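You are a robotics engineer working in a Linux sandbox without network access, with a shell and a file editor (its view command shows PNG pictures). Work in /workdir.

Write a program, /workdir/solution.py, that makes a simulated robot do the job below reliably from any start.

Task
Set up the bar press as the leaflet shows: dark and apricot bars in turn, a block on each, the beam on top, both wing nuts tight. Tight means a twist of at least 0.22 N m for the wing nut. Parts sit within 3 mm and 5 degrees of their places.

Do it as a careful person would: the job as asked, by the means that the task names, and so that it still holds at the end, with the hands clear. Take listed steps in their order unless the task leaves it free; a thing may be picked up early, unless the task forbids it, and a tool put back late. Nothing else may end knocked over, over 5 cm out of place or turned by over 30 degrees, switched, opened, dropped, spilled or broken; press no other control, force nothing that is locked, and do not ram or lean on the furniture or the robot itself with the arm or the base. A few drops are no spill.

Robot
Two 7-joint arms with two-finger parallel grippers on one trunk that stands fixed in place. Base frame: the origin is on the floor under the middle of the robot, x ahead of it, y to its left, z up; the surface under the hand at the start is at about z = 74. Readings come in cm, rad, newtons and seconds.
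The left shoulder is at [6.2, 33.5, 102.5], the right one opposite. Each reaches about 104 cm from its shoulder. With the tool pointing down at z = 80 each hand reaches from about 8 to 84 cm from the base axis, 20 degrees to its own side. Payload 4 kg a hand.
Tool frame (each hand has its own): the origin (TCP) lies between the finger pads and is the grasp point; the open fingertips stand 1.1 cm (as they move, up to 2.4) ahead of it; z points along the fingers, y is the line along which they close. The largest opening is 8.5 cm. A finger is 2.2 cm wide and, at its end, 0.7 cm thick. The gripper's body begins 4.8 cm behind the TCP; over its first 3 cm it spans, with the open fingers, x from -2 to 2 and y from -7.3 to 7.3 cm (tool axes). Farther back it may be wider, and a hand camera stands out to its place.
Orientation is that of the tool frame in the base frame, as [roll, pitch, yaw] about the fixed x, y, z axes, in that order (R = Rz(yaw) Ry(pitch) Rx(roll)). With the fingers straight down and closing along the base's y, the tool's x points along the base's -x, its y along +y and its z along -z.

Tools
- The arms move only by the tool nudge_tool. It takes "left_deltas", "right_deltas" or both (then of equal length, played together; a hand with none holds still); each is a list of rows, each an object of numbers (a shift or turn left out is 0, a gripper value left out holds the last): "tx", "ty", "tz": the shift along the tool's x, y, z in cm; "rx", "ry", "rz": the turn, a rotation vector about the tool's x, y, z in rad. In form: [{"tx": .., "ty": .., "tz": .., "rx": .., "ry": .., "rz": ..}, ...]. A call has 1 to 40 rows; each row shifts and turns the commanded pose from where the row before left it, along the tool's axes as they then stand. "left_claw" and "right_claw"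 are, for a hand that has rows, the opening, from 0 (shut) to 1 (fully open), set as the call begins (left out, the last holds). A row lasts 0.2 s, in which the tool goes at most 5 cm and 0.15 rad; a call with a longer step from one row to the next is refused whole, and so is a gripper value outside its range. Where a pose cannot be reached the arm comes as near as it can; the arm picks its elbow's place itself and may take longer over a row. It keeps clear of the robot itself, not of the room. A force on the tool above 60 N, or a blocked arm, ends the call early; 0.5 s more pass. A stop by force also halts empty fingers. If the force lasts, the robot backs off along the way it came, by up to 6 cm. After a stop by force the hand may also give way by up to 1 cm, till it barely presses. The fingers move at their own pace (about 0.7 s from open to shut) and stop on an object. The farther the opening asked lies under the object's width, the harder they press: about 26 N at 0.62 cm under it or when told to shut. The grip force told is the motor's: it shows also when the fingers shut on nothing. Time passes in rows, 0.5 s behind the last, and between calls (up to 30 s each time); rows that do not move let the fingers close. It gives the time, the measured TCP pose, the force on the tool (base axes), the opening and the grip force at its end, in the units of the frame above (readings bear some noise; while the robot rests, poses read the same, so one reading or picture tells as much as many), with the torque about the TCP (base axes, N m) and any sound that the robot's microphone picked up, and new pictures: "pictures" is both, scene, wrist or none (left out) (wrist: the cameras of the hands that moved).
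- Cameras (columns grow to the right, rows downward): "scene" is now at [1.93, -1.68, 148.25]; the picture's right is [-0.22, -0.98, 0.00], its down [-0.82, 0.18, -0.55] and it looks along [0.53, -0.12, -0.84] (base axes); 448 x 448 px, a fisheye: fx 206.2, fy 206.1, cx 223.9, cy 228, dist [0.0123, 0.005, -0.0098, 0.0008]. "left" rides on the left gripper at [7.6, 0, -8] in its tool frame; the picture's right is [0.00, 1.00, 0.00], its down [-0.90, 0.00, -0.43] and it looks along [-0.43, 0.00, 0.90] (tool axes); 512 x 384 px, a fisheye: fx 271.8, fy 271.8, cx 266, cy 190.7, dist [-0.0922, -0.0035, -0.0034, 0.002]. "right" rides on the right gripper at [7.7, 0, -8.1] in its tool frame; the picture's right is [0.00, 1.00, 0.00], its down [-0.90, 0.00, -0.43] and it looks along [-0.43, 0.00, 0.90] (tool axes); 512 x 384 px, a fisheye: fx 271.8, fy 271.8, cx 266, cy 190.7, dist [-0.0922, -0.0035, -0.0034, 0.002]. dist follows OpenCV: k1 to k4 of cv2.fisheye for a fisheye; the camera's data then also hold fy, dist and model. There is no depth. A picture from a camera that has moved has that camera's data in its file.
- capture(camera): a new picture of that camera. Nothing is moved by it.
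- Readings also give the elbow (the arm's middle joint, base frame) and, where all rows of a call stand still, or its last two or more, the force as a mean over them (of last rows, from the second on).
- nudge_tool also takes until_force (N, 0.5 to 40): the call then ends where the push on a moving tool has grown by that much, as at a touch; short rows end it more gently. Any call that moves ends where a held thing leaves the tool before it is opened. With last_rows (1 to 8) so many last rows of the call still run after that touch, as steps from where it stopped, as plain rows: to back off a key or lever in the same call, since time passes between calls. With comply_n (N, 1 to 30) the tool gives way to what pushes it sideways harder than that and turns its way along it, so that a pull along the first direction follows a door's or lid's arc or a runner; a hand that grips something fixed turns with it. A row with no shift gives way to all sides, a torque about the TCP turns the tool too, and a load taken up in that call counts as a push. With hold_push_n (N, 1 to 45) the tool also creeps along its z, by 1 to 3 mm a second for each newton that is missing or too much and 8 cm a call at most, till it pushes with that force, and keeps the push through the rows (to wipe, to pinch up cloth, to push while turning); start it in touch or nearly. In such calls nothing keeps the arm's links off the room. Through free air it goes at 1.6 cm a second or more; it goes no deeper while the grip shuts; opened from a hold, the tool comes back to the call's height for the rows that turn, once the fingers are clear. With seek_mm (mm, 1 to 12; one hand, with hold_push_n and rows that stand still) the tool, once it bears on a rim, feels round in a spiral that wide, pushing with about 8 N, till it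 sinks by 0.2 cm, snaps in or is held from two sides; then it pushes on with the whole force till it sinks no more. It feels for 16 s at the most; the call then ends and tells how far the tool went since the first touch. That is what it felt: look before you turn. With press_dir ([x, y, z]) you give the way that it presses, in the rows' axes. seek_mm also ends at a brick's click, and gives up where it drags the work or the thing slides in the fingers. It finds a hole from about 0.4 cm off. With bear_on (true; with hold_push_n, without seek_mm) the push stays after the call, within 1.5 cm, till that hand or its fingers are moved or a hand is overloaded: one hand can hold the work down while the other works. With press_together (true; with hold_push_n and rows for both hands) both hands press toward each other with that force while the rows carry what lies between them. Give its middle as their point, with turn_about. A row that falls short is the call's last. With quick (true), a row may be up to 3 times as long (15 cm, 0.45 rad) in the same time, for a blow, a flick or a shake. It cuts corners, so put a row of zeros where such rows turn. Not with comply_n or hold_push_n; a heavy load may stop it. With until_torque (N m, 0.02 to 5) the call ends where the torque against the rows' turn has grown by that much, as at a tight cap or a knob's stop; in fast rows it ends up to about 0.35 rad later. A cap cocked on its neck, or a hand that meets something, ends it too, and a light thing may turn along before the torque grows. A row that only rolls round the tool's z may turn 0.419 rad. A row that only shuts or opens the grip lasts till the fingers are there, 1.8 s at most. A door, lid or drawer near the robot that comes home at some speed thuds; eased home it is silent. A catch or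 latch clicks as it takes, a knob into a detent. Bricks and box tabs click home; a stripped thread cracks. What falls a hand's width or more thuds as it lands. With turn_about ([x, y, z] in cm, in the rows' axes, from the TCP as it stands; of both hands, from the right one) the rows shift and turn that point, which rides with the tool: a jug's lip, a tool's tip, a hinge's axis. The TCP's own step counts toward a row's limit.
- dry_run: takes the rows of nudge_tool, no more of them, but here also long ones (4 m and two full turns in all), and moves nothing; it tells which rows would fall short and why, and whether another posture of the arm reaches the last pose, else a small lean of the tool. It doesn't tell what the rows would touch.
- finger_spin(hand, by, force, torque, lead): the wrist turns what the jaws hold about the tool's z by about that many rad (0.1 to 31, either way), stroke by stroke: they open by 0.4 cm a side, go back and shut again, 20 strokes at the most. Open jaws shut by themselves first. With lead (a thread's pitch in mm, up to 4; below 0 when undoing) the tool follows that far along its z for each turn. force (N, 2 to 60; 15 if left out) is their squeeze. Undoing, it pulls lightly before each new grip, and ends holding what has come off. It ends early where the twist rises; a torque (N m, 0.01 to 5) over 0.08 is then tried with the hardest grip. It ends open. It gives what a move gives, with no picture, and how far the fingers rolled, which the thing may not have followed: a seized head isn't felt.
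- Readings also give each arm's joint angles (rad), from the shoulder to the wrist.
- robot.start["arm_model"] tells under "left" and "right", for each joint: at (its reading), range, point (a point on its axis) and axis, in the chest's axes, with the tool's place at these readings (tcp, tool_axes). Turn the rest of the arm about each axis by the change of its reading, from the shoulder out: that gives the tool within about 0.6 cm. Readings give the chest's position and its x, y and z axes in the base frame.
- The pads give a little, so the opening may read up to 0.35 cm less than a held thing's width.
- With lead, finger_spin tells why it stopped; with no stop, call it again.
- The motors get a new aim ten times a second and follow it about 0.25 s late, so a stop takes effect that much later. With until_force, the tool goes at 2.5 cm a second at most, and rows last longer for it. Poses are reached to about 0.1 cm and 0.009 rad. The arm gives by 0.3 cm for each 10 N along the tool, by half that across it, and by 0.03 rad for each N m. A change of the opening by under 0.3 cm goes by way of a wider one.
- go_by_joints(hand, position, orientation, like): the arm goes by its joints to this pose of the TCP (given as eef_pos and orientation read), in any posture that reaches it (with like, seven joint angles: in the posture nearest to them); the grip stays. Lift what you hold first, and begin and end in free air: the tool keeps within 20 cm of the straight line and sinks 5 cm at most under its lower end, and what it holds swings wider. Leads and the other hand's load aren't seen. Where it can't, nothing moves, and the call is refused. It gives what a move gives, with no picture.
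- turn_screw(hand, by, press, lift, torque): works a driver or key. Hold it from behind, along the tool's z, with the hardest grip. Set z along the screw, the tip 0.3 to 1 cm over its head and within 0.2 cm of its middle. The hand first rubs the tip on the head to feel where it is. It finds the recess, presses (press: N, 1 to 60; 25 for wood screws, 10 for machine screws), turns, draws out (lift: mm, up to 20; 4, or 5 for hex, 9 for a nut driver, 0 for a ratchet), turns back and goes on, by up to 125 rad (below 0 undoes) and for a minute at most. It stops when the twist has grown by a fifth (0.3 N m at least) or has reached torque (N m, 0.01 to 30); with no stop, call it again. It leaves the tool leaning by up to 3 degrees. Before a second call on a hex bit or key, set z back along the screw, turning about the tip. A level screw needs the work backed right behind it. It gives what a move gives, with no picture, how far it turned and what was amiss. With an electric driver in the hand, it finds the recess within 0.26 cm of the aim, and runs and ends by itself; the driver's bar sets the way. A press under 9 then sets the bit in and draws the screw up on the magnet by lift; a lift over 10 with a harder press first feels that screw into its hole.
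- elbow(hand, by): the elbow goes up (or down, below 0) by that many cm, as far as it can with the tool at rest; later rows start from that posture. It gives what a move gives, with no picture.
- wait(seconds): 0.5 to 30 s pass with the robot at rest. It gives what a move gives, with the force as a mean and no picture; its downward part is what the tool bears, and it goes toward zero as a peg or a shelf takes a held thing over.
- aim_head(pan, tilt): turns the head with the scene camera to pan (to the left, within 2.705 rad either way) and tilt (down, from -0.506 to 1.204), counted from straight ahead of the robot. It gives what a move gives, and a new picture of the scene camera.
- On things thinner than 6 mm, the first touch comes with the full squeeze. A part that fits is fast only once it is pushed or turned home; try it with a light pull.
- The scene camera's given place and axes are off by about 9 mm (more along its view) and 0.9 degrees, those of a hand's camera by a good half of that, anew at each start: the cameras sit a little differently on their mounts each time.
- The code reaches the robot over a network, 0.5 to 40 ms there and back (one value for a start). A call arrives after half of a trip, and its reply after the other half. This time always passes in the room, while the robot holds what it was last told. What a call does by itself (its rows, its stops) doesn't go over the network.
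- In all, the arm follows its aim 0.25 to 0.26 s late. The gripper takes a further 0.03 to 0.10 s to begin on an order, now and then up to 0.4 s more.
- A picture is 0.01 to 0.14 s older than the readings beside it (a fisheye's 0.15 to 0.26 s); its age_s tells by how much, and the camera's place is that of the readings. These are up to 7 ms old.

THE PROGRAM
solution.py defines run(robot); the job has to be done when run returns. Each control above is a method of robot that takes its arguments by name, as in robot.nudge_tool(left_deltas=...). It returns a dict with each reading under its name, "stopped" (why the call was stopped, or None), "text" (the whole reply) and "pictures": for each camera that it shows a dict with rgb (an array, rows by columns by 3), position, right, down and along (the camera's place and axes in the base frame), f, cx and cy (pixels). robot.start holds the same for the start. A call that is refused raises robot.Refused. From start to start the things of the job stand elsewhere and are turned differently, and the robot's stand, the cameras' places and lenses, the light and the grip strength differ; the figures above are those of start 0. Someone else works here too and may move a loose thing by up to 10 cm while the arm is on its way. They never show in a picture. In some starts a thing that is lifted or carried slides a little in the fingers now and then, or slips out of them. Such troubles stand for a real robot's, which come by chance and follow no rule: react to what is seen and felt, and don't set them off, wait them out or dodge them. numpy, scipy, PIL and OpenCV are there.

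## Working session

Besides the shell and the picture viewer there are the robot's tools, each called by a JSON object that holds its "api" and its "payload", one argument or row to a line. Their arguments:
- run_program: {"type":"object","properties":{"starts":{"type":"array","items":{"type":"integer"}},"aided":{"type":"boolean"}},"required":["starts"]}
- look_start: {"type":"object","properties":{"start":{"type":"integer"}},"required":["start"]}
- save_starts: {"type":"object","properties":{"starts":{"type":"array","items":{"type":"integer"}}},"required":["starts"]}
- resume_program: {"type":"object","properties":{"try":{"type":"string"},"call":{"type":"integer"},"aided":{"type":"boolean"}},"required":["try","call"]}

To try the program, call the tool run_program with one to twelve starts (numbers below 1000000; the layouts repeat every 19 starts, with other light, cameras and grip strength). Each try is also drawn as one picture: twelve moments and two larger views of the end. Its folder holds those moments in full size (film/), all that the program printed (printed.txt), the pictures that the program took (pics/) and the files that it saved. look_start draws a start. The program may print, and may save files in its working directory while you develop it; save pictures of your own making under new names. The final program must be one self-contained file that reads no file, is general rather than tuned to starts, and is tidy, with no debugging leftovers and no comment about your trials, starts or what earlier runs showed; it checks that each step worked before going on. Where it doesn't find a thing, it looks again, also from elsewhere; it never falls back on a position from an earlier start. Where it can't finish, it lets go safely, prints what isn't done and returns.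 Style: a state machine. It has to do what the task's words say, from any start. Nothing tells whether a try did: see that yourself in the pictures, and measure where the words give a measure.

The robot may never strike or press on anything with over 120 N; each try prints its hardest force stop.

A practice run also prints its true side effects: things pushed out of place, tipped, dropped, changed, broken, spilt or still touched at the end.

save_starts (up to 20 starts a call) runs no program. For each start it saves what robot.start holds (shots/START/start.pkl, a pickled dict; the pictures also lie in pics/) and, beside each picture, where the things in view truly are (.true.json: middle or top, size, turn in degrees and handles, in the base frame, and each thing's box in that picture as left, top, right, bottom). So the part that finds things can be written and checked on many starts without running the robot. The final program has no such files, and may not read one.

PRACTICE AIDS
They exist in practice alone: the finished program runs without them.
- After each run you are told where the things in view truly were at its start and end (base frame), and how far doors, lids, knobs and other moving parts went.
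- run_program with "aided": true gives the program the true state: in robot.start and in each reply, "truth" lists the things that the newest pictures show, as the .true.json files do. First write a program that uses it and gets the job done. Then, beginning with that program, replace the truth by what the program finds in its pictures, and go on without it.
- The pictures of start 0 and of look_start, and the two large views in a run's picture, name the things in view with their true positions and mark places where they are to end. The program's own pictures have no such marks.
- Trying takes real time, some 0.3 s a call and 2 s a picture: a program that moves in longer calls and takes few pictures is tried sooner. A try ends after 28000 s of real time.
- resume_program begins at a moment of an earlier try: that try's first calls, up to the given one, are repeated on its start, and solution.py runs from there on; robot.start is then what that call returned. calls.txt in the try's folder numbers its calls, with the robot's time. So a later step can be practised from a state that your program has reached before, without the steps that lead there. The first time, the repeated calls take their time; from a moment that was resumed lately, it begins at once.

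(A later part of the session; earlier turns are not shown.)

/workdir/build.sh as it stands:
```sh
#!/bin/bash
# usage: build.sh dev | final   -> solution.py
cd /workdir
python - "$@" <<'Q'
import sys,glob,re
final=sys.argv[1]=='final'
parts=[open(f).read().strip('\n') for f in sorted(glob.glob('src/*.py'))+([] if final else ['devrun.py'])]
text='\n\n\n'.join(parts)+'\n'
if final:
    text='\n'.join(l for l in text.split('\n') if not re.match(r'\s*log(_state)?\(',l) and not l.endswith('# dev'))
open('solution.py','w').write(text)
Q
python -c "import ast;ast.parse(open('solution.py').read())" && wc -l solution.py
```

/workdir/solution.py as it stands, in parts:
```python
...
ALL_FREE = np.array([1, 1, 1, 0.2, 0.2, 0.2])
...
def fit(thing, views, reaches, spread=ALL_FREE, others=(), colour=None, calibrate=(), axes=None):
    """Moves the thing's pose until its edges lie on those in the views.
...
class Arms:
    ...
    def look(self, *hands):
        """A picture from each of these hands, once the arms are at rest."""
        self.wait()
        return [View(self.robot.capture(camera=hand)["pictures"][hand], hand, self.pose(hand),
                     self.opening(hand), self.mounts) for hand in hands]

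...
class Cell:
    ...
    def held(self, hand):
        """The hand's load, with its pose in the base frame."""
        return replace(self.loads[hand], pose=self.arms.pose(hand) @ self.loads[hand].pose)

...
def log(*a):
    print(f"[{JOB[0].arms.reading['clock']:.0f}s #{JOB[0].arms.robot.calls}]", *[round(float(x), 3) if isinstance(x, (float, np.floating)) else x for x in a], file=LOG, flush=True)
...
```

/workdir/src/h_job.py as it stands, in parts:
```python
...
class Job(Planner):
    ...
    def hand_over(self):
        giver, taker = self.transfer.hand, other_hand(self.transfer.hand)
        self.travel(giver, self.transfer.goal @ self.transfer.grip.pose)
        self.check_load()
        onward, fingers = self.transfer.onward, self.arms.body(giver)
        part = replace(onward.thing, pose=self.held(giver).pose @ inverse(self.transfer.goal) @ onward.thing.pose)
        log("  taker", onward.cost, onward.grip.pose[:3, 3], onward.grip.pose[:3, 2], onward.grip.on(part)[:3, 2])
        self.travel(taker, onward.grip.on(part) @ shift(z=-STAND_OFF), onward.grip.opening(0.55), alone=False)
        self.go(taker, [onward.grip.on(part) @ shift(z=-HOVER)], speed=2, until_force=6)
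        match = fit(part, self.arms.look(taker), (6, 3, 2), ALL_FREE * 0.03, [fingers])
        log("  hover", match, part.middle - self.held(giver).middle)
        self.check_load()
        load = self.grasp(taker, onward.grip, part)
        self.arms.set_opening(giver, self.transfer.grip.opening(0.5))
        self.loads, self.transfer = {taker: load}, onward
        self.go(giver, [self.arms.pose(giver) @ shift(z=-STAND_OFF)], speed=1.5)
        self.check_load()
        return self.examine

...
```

```bash
cd /workdir; cat devrun.py; cat dev.py; cat t6.py t22.py t21.py
```

```text
import pickle, os, time, traceback, json, random
np.set_printoptions(precision=2, suppress=True, linewidth=200)
RACK=Shape([box(4.9, 2.2, (-4.4, -3.4))], spacing=20)
LOG = open('log.txt', 'w')
JOB = []
def log(*a):
    print(f"[{JOB[0].arms.reading['clock']:.0f}s #{JOB[0].arms.robot.calls}]", *[round(float(x), 3) if isinstance(x, (float, np.floating)) else x for x in a], file=LOG, flush=True)
def log_state(tag):
    self = JOB[0]; hand = self.transfer.hand
    seat, axes = self.tool_at(0), self.base.pose[:3, :3]
    step = self.arms.pose(hand) @ inverse(seat)
    held = self.held(hand).pose; want = seat @ self.loads[hand].pose
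    log("  " + tag, (held[:3, 3] - want[:3, 3]) @ axes * 10, (rotation_vector(step) @ axes * 1000).round(), self.arms.force(hand) @ axes, bool(self.arms.reading["stopped"]), self.arms.opening(hand))
class Counted:
    def __init__(self, robot): self.r, self.calls, self.start, self.Refused = robot, 0, robot.start, robot.Refused
    def __getattr__(self, name):
        def call(**k):
            self.calls += 1
            reply = getattr(self.r, name)(**k)
            if name == 'capture':
                A = JOB[0].arms; h = k['camera']
                pickle.dump((reply['pictures'][h], h, A.pose(h), A.opening(h), reply.get('truth')), open(f'view{self.calls:04d}.pkl', 'wb'))
            elif reply.get('sound') or 'thud' in reply.get('text', '') or 'crack' in reply.get('text', ''):
                log('SOUND', reply.get('sound'))
            return reply
        return call
SHAPES = dict(BASE=BASE, WALL=WALL, PLATE=PLATE, BAR=BAR, BLOCK=BLOCK, BEAM=BEAM, NUT=NUT, MAT=MAT, TRAY=TRAY, LEAFLET=LEAFLET, RACK=RACK, WRACK=RACKS[WALL], PRACK=RACKS[PLATE], TABLE=TABLE.shape, SB=SHOULDER_BAR.shape)
def dump(job):
    nm = {id(v): k for k, v in SHAPES.items()}
    idx = lambda t: next((i for i, x in enumerate(job.things) if x is t), None)
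    pickle.dump(job.arms.mounts, open('mounts.pkl', 'wb'))
    pickle.dump(dict(things=[(t.name, nm[id(t.shape)], t.pose) for t in job.things], mounts=dict(job.arms.mounts), parts=[idx(p.part) for p in job.places],
                     part=job.part and (idx(job.part), job.part.name, nm[id(job.part.shape)], job.part.pose), place=job.place and job.places.index(job.place),
                     loads={h: t.pose for h, t in job.loads.items()}, transfer=job.transfer and (job.transfer.hand, job.transfer.grip.pose, job.transfer.grip.width, job.transfer.goal, job.transfer.purpose),
                     state=job.now, events=dict(job.events), area=job.area, busy=job.busy, start={k: v for k, v in job.arms.reading.items() if k != 'pictures'}, calls=job.arms.robot.calls),
                open(f'state{job.arms.robot.calls:04d}.pkl', 'wb'))
def restore(robot, path):
    d = pickle.load(open(path, 'rb'))
    c = Counted(robot); c.start = {**d['start'], **robot.start, 'pictures': pickle.load(open('/workdir/shots/0/start.pkl', 'rb'))['pictures']}; c.calls = d['calls']
    job = DevJob(c); JOB.append(job)
    job.things = [Thing(n, SHAPES[s], p) for n, s, p in d['things']]
    job.arms.mounts.update(d['mounts']); job.area = d['area']; job.busy = d['busy']; job.base, = job.named('base'); job.events = d['events']
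    job.arms.kinematics['left'].leftmost = job.named('mat')[0].middle[1] + ROOM_LEFT_OF_MAT
    for p, i in zip(job.places, d['parts']): p.part = None if i is None else job.things[i]
    if d['place'] is not None: job.place = job.places[d['place']]
    if d['part']: i, n, s, p = d['part']; job.part = Thing(n, SHAPES[s], p) if i is None else job.things[i]
    job.loads = {h: replace(job.part, pose=p) for h, p in d['loads'].items()}
    if d['transfer']: h, g, w, goal, purpose = d['transfer']; job.transfer = Transfer(job.part, h, Grip(g, w, 0), goal, 0, purpose)
    return job, getattr(job, d['state'])
START = os.getcwd().split('start')[-1]
SCEN = json.load(open('/workdir/scen.json')).get(START, '')
class DevJob(Job):
    """SCEN: 'index[event]' list of the places to do; events: l/m/a/h/f drops, s slide, b base off"""
    def __init__(self, robot):
        super().__init__(robot)
        items = [(int(''.join(c for c in i if c.isdigit())), ''.join(c for c in i if c.isalpha())) for i in SCEN.split()]
        self.todo = [k for k, _ in items] or list(range(18)); self.events = {k: e for k, e in items if e}; self.rnd = random.Random(int(START))
    def open_places(self): return [self.places[k] for k in self.todo if self.places[k].part is None]
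    def align(self):
        k = self.places.index(self.place); e = self.events.get(k, ''); self.events[k] = e[1:]; e = e[:1]
        if not e: return super().align()
        A, hand, rnd = self.arms, self.transfer.hand, self.rnd; wide = claw(hand, self.transfer.grip.width + 0.5)
        goal = self.tool_at(self.place.entry + self.place.dip + 0.7, self.place.slant); log('INJECT', e)
        if e == 's':
            self.loads[hand].pose = shift(rnd.uniform(-.4, .4), 0, rnd.uniform(-.3, .3)) @ turn(y=rnd.uniform(-.08, .08)) @ self.loads[hand].pose; return super().align()
        if e == 'b':
            self.move_base(shift(rnd.uniform(-4, 4), rnd.uniform(-4, 4)) @ self.base.pose @ turn(z=0.1)); self.make_plan(); return super().align()
        if e == 'l':
            A.move({hand: [shift(rnd.uniform(-1, 1), rnd.uniform(-1, 1), rnd.uniform(1, 3)) @ A.pose(hand)]}, speed=1.0)
            A.nudge({hand: A.steps(hand, (0, -1, 2), 0.8)}, **wide)
        elif e == 'm':
            route = self.route(hand, shift(z=2) @ goal); self.go(hand, route[:1])
            P = A.leg(hand, A.pose(hand), route[-1], 4.5); k = int(len(P) * rnd.uniform(0.2, 0.6))
            self.go(hand, [P[k]]); A.move({hand: [P[min(k + 3, len(P) - 1)]]}, **wide)
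        elif e == 'f':
            spot = rnd.choice(self.free_poses(self.part)[:30]); t = shift(*spot[:2, 3], 86) @ turn(x=0.5) @ shift(*-A.pose(hand)[:3, 3]) @ A.pose(hand)
            self.travel(hand, t); A.set_opening(hand, self.transfer.grip.width + 2)
        else:
            off = shift(rnd.uniform(-1, 1), rnd.uniform(-1, 1), 2) if e == 'h' else shift(z=0.5)
            self.travel(hand, off @ goal); A.set_opening(hand, self.transfer.grip.width + 0.5)
        A.wait(); self.feel(hand, (0, 0, 2), 8); A.set_opening(hand, 0); self.check_load(); return super().align()
def run(robot):
    if robot.start['clock'] > 1:
        job, state = restore(robot, open('/workdir/resume.txt').read().strip())
    else:
        job = DevJob(Counted(robot)); JOB.append(job); state = job.survey
    while state and job.arms.reading['clock'] < 2600:
        job.now = state.__name__
        if job.now in ('choose', 'search', 'examine', 'hand_over', 'set_down'): dump(job)
        if job.now not in ('choose', 'inspect', 'pick', 'align', 'insert', 'press_home'): log('>', job.now)
        try:
            state = job.step(state)
        except Exception:
            log(traceback.format_exc()); print(traceback.format_exc()[-300:]); break
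    log("END", len(job.fitted())); job.report()
import pickle,glob,json,time,traceback
for f in sorted(glob.glob('/workdir/src/*.py')): exec(compile(open(f).read(),f,'exec'))
from PIL import Image
RACK=Shape([box(4.9, 2.2, (-4.4, -3.4))], spacing=20)
np.set_printoptions(precision=2,suppress=True,linewidth=160)
def load(path):
    L=pickle.load(open(path,'rb')); m={v[1]:inverse(v[2])@camera_pose(v[0]) for v in L[::-1]}
    return [View(*v,m) for v in L],m
def truth(s):
    seen={}
    for c in ('scene','left','right'):
        for t in json.load(open(f'/workdir/shots/{s%19}/pics/000_{c}.true.json'))['things']: seen[(t['name'],tuple(t['centre']))]=t
    return list(seen.values())
def u8(a): return np.clip(a,0,255).astype(np.uint8)
def save(ims,out='/workdir/v/a.png',cols=3):
    ims=[u8(i if i.ndim==3 else np.dstack([i]*3)) for i in ims]
    h=max(i.shape[0] for i in ims);w=max(i.shape[1] for i in ims);rows=-(-len(ims)//cols)
    S=np.zeros((rows*h,cols*w,3),np.uint8)
    for k,i in enumerate(ims): S[k//cols*h:k//cols*h+i.shape[0],k%cols*w:k%cols*w+i.shape[1]]=i
    Image.fromarray(S).save(out)
def overlay(v,things,s=2,at=None,half=(60,80)):
    im=u8(cv2.resize(v.rgb,None,fx=s,fy=s,interpolation=cv2.INTER_CUBIC)).copy()
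    for t in things:
        P=apply(t.pose,t.shape.points); P=P[v.sees(P,things)]
        for u in v.project(P): cv2.circle(im,tuple(int(a) for a in np.round((u*s+(s-1)/2)*4)),3,(0,255,0),-1,cv2.LINE_AA,2)
    if at is not None:
        u=np.clip(v.project(np.array(at,float)),0,511);u=(u*s).astype(int);b=200*s;im=cv2.copyMakeBorder(im,b,b,b,b,0)
        im=im[u[1]+b-half[0]*s:u[1]+b+half[0]*s,u[0]+b-half[1]*s:u[0]+b+half[1]*s]
    return im
def data(s):
    V,m=load(sorted(glob.glob(f'/workdir/runs/00[89]_start{s}/views.pkl'))[-1])
    import os
    if os.path.exists(f'/workdir/v/mounts{s}.pkl'): m.update(pickle.load(open(f'/workdir/v/mounts{s}.pkl','rb'))[0])
    return V
LAY=[s for s in range(19) if s!=1]
def things_of(s):
    sh={k:v.shape for k,v in KINDS.items()}; sh['rack']=RACK; sh['rack wall']=RACKS[WALL]; sh['rack plate']=RACKS[PLATE]; sh['table']=TABLE.shape; sh['shoulder bar']=SHOULDER_BAR.shape
    return [Thing('rack' if n[:4]=='rack' else n,sh[n],p) for n,p in pickle.load(open(f'/workdir/v/things{s}.pkl','rb'))]
def run_views(d):
    m=pickle.load(open(f'{d}/mounts.pkl','rb')) if glob.glob(f'{d}/mounts.pkl') else {h:np.eye(4) for h in HANDS}
    return {int(f[-8:-4]):View(*pickle.load(open(f,'rb'))[:4],m) for f in sorted(glob.glob(f'{d}/view*.pkl'))}
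def facing(v,c,half=3.2,res=55,normal=None,up=(0,0,1)):
    """picture rectified on a plane through c; red ticks every cm"""
    n=unit(v.camera[:3,3]-c) if normal is None else unit(np.array(normal,float)); r=unit(np.cross(up,n)); u=np.cross(n,r)
    t=np.arange(-half,half,1/res); G=c+t[None,:,None]*r-t[:,None,None]*u
    px=v.project(G).astype(np.float32); im=u8(cv2.remap(v.rgb,px[...,0],px[...,1],cv2.INTER_CUBIC)).copy()
    for k in np.arange(-int(half),int(half)+.1,.5):
        i=int(round((k+half)*res)); L=4+6*(k%1==0)+8*(k==0)
        if 0<=i<len(t): im[:L,i]=im[i,:L]=im[-L:,i]=im[i,-L:]=(255,0,0)
    return im
SHAPES = dict(BASE=BASE, WALL=WALL, PLATE=PLATE, BAR=BAR, BLOCK=BLOCK, BEAM=BEAM, NUT=NUT, MAT=MAT, TRAY=TRAY, LEAFLET=LEAFLET, RACK=RACK, WRACK=RACKS[WALL], PRACK=RACKS[PLATE], TABLE=TABLE.shape, SB=SHOULDER_BAR.shape)
def state_things(d,n=None):
    f=sorted(glob.glob(f'{d}/state*.pkl')); f=f[-1] if n is None else f'{d}/state{n:04d}.pkl'
    return [Thing(a,SHAPES[s],p) for a,s,p in pickle.load(open(f,'rb'))['things']]
def job_of(d,n=None):
    f=sorted(glob.glob(f'{d}/state*.pkl')); f=f[-1] if n is None else f'{d}/state{n:04d}.pkl'
    D=pickle.load(open(f,'rb'))
    class R: start={**D['start'],'pictures':pickle.load(open('/workdir/shots/0/start.pkl','rb'))['pictures']}
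    job=Job(R); job.arms.mounts.update(D['mounts']); job.things=[Thing(a,SHAPES[s],p) for a,s,p in D['things']]; job.base,=job.named('base'); job.area=D['area']; job.arms.kinematics['left'].leftmost=job.named('mat')[0].middle[1]+ROOM_LEFT_OF_MAT
    for p,i in zip(job.places,D['parts']): p.part=None if i is None else job.things[i]
    if D.get('place') is not None: job.place=job.places[D['place']]
    if D.get('part'): i,n,s,p=D['part']; job.part=Thing(n,SHAPES[s],p) if i is None else job.things[i]
    job.loads={h:replace(job.part,pose=p) for h,p in D.get('loads',{}).items()}
    if D.get('transfer'): h,g,w,goal,purpose=D['transfer']; job.transfer=Transfer(job.part,h,Grip(g,w,0),goal,0,purpose)
    return job
def log(*a): print(*a)
def drops(pat='runs/029_start*'):
    out=[]
    for f in sorted(glob.glob(pat+'/drop*.pkl')):
        d=f.rsplit('/',1)[0]; D=pickle.load(open(f,'rb')); m=pickle.load(open(f'{d}/mounts.pkl','rb'))
        D['views']=lambda d=d,D=D,m=m:[View(*pickle.load(open(g,'rb')),m) for g in sorted(glob.glob(f'{d}/view*.pkl')) if D['first']<int(g[-8:-4])<=D['last']]
        D['things']=lambda d=d,D=D:state_things(d,D['last']); D['id']=d.split('start')[1]+':'+D['item']; out.append(D)
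    return out
def label(im,t): im=u8(im).copy(); cv2.putText(im,t,(4,14),0,0.5,(255,0,0),1); return im
exec(open('/workdir/dev.py').read())
import sys
def log(*a): pass
def job_for(s):
    class R: start=pickle.load(open(f'shots/{s}/start.pkl','rb'))
    job=Job(R); job.things=things_of(s); job.base,=job.named('base'); m=job.named('mat')[0].middle; job.area=np.round(m[:2])[:,None]+((-20,42),(-64,48)); job.arms.kinematics['left'].leftmost=m[1]+ROOM_LEFT_OF_MAT; return job
deg=lambda c:round(np.degrees(np.arccos(np.clip(c,-1,1))))
if __name__=='__main__':
  for s in map(int,sys.argv[1:]):
    job=job_for(s); out=[]; t0=time.time()
    for place in job.places:
        job.place=place; parts=job.loose(place.name)
        plans=[p for p in map(job.plan_fitting,parts) if p]
        if plans:
            p=min(plans,key=lambda p:p.cost); part=p.thing
            if p.cost>0.8: out.append(f'{place.name[0]}:{p.hand[0]}{p.cost:.1f}')
        elif parts:
            job.part=part=parts[0]; t1=time.time(); p=next(filter(None,job.ways(part)),None)
            out.append(f'[{place.name} {part.middle[:2].round()} {deg(part.pose[2,2])} {time.time()-t1:.0f}s -> '+(f'{p.purpose} {p.hand} w{p.grip.width} {p.goal[:2,3].round()} tilt{deg(abs(p.goal[2,2]))} leans {deg(-(part.pose@p.grip.pose)[2,2])},{deg(-(p.goal@p.grip.pose)[2,2])} c{p.cost:.1f}]' if p else 'NONE]'))
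        else: out.append('missing'); part=Thing(place.name,KINDS[place.name].shape,np.eye(4)); job.things.append(part)
        part.pose=job.base.pose@place.seat; place.part=part
    print(s,round(time.time()-t0),' '.join(out),flush=True)
# replay survey+calibrate+take_stock offline on stored runs, compare with truth
exec(open('/workdir/dev.py').read())
import sys,io,contextlib,re
TN={'wall':'side wall','plate':'cross plate','apricot bar':'bar','dark bar':'bar','block':'block'}
def replay(d):
    s=int(d.split('start')[1]); f=sorted(glob.glob(d+'/state*.pkl'))[0]; n=int(f[-8:-4])
    job=job_of(d,n); old=list(job.things); V=run_views(d); job.views=[V[k] for k in V if k<=n]
    job.things=[t for t in job.things if t.name in ('table','shoulder bar','base','leaflet','mat','tray')]
    t0=time.time()
    with contextlib.redirect_stdout(io.StringIO()): job.take_stock()
    T=truth(s); msg=[]
    for t in job.things:
        if t.name in STOCK or t.name=='rack':
            do=min([np.linalg.norm(t.middle-o.middle) for o in old if o.name==t.name]+[99])
            dt=min(np.linalg.norm(t.middle[:2]-np.array(x['centre'][:2])) for x in T)
            tl=np.degrees(np.arccos(abs(t.pose[2,2]).clip(0,1))); tt=min(T,key=lambda x:np.linalg.norm(t.middle[:2]-np.array(x['centre'][:2]))).get('tilt',0); tt=min(tt,180-tt)
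            if (dt<1 and abs(tl-tt)>4): msg.append(('TILT',t.name,round(tl),tt))
            if do>0.2 or (dt>0.6 and t.name not in ('beam','nut','rack')): msg.append((t.name,t.middle.round(1).tolist(),round(do,1),round(dt,1)))
    miss={k:c-len(job.named(k)) for k,c in {**STOCK,'rack':2}.items() if c!=len(job.named(k))}
    print(d[5:],f'{time.time()-t0:.0f}s',miss,msg,flush=True)
for d in sys.argv[1:]: replay(d)
exec(open('/workdir/dev.py').read())
import sys,re
def searches(d):
    L=open(d+'/log.txt').read().split('\n'); out=[]
    for i,l in enumerate(L):
        if l.endswith('> search'):
            a=int(re.search(r'#(\d+)',l)[1]); nxt=next((m for m in L[i+1:i+14] if 'locate' in m),None)
            if nxt: out.append((a,int(re.search(r'#(\d+)',nxt)[1]),nxt))
    return out
class Done(Exception): pass
if __name__=='__main__':
  names=sys.argv[1].split(',')
  for d in sys.argv[2:]:
    d='runs/'+d; V=run_views(d)
    for a,b,line in searches(d):
        if not any('locate '+n in line for n in names): continue
        job=job_of(d,a); views=[V[k] for k in V if a<k<=b]
        old=eval(line[line.index('[(',20):])[0]
        t=views[0].tool; cs=[apply(v.tool,(7.6-0.26*24,0,0.966*24-8)) for v in views]; centre=np.median(cs,0)
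        job.look_round=lambda *a,**k:views; job.go_for=lambda p:None
        if job.part is None or np.linalg.norm((job.part.middle-centre)[:2])>6:
            job.things=job.apart_from(job.part); job.part=Thing('x',NUT,shift(*centre))
        print(d[5:],a,'old',old,end=' '); t0=time.time()
        try: job.search()
        except Setback as e: print('   ',e)
```

```bash
cd /workdir; cp -r src /tmp/src_bak8; (timeout 550 python t6.py 0 2 3 4 5 6 7 8 9 > /tmp/t6a.txt 2>&1 &) ; timeout 550 python t6.py 10 11 12 13 14 15 16 17 18 > /tmp/t6b.txt 2>&1; sleep 5; cat /tmp/t6a.txt /tmp/t6b.txt
```

```text
0 8 [block [ 56. -51.] 90 2s -> set down right w5.1 [ 41. -25.] tilt0 leans 50,40 c2.8]
2 5 p:l0.8 d:l1.2
3 9 p:l0.9 p:l1.0 [apricot bar [ 69. -28.] 90 4s -> set down left w7.6 [41. 42.] tilt0 leans 50,40 c5.2]
4 9 [apricot bar [ 65. -48.] 0 4s -> set down right w7.6 [ 52. -13.] tilt0 leans 0,0 c0.5]
5 7 p:r1.0 p:r1.1
6 6 p:r0.9 p:r1.0
7 8 p:l0.9 d:r0.9 [nut [ 58. -32.] 0 2s -> set down right w0.36 [40. -9.] tilt0 leans 0,0 c0.4]
8 10 p:r1.1 p:r1.2 [apricot bar [ 53. -40.] 90 5s -> set down right w7.6 [28. -3.] tilt0 leans 60,30 c4.8] b:r2.6
9 14 [block [76. -8.] 112 8s -> hand over right w7.8 [48.  0.] tilt51 leans 8,69 c6.1]
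10 16 p:r1.1 missing [dark bar [ 64. -16.] 90 4s -> set down left w7.6 [42. 42.] tilt0 leans 50,40 c4.8] [nut [ 38. -39.] 97 7s -> set down right w1.05 [29. -0.] tilt83 leans 7,7 c0.7]
11 7 d:l1.7 a:r1.1
12 10 p:r0.9 p:r1.0 [dark bar [ 50. -43.] 0 5s -> set down right w3.0 [45. -8.] tilt0 leans 0,0 c1.5] b:r0.9 [nut [ 58. -44.] 93 0s -> drag right w0.0 [ 58. -43.] tilt0 leans 0,93 c0.0]
13 6 
14 13 [apricot bar [ 54. -53.] 0 5s -> set down right w7.6 [ 38. -18.] tilt0 leans 0,0 c0.7] [block [ 43. -57.] 112 2s -> set down right w5.1 [44. 26.] tilt17 leans 32,63 c3.9]
15 6 p:r0.8 p:r0.9 b:r0.9
16 6 p:l1.1 p:r1.1
17 6 p:r0.9 p:r1.0
18 5 
```

```bash
cd /workdir; (timeout 570 python t22.py runs/034_start20 runs/034_start23 runs/034_start25 runs/034_start26 runs/034_start30 runs/034_start33 > /tmp/t22a.txt 2>&1 &) ; timeout 570 python t22.py runs/034_start35 runs/034_start36 runs/034_start37 runs/034_start48 runs/034_start50 > /tmp/t22b.txt 2>&1; sleep 30; cat /tmp/t22a.txt /tmp/t22b.txt
```

```text
034_start20 60s {} []
034_start23 57s {} []
034_start25 57s {} []
034_start26 56s {} []
034_start30 55s {} []
034_start35 59s {} []
034_start36 59s {} []
034_start37 65s {} []
034_start48 55s {} []
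034_start50 51s {} []
```

```bash
cd /workdir; cat > lint.py <<'E'
import ast,builtins,collections,sys
src=open('solution.py').read(); t=ast.parse(src)
loads=collections.Counter(); stores=collections.Counter()
for n in ast.walk(t):
    if isinstance(n,ast.Name): (loads if isinstance(n.ctx,ast.Load) else stores)[n.id]+=1
    elif isinstance(n,ast.Attribute): (loads if isinstance(n.ctx,ast.Load) else stores)[n.attr]+=1
    elif isinstance(n,(ast.FunctionDef,ast.ClassDef)): stores[n.name]+=1
    elif isinstance(n,ast.arg): stores[n.arg]+=1
    elif isinstance(n,ast.alias): stores[n.asname or n.name]+=1
    elif isinstance(n,ast.ExceptHandler) and n.name: stores[n.name]+=1
print('unused',[k for k in stores if not loads[k]])
print('undefined',{n.id for n in ast.walk(t) if isinstance(n,ast.Name) and isinstance(n.ctx,ast.Load) and not stores[n.id] and not hasattr(builtins,n.id)})
for f in ast.walk(t):
    if isinstance(f,ast.FunctionDef):
        l={n.id for n in ast.walk(f) if isinstance(n,ast.Name) and isinstance(n.ctx,ast.Load)}
        s={n.id for n in ast.walk(f) if isinstance(n,ast.Name) and isinstance(n.ctx,ast.Store)}|{a.arg for a in f.args.args}
        u=s-l-{'_','self'}
        if u: print(f.name,u)
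print('long lines',sum(len(l)>130 for l in src.split('\n')),max(map(len,src.split('\n'))))
E
./build.sh final; python lint.py; grep -n "log\b\|log(" solution.py | head
```

```text
2183 solution.py
unused ['run', '_']
undefined set()
white {'ruddy'}
bluish {'light', 'ruddy'}
busy {'warm', 'ruddy'}
hand_over {'match'}
long lines 12 140
339:            logs = np.log(self.rgb + 6)
906:        before, within, after = np.log(sample(view.rgb, view.project(spots))[..., 1] + 6)
```

```bash
cd /workdir; python - <<'E'
p='src/h_job.py'; s=open(p).read()
s=s.replace('''        match = fit(part, self.arms.look(taker), (6, 3, 2), ALL_FREE * 0.03, [fingers])
        log("  hover", match, part.middle - self.held(giver).middle)''','''        fit(part, self.arms.look(taker), (6, 3, 2), ALL_FREE * 0.03, [fingers])
        log("  hover", part.middle - self.held(giver).middle)''')
open(p,'w').write(s)
E
./build.sh final; python lint.py; cp solution.py /tmp/final_037.py
```

```text
2183 solution.py
unused ['run', '_']
undefined set()
white {'ruddy'}
bluish {'ruddy', 'light'}
busy {'warm', 'ruddy'}
long lines 12 140
```

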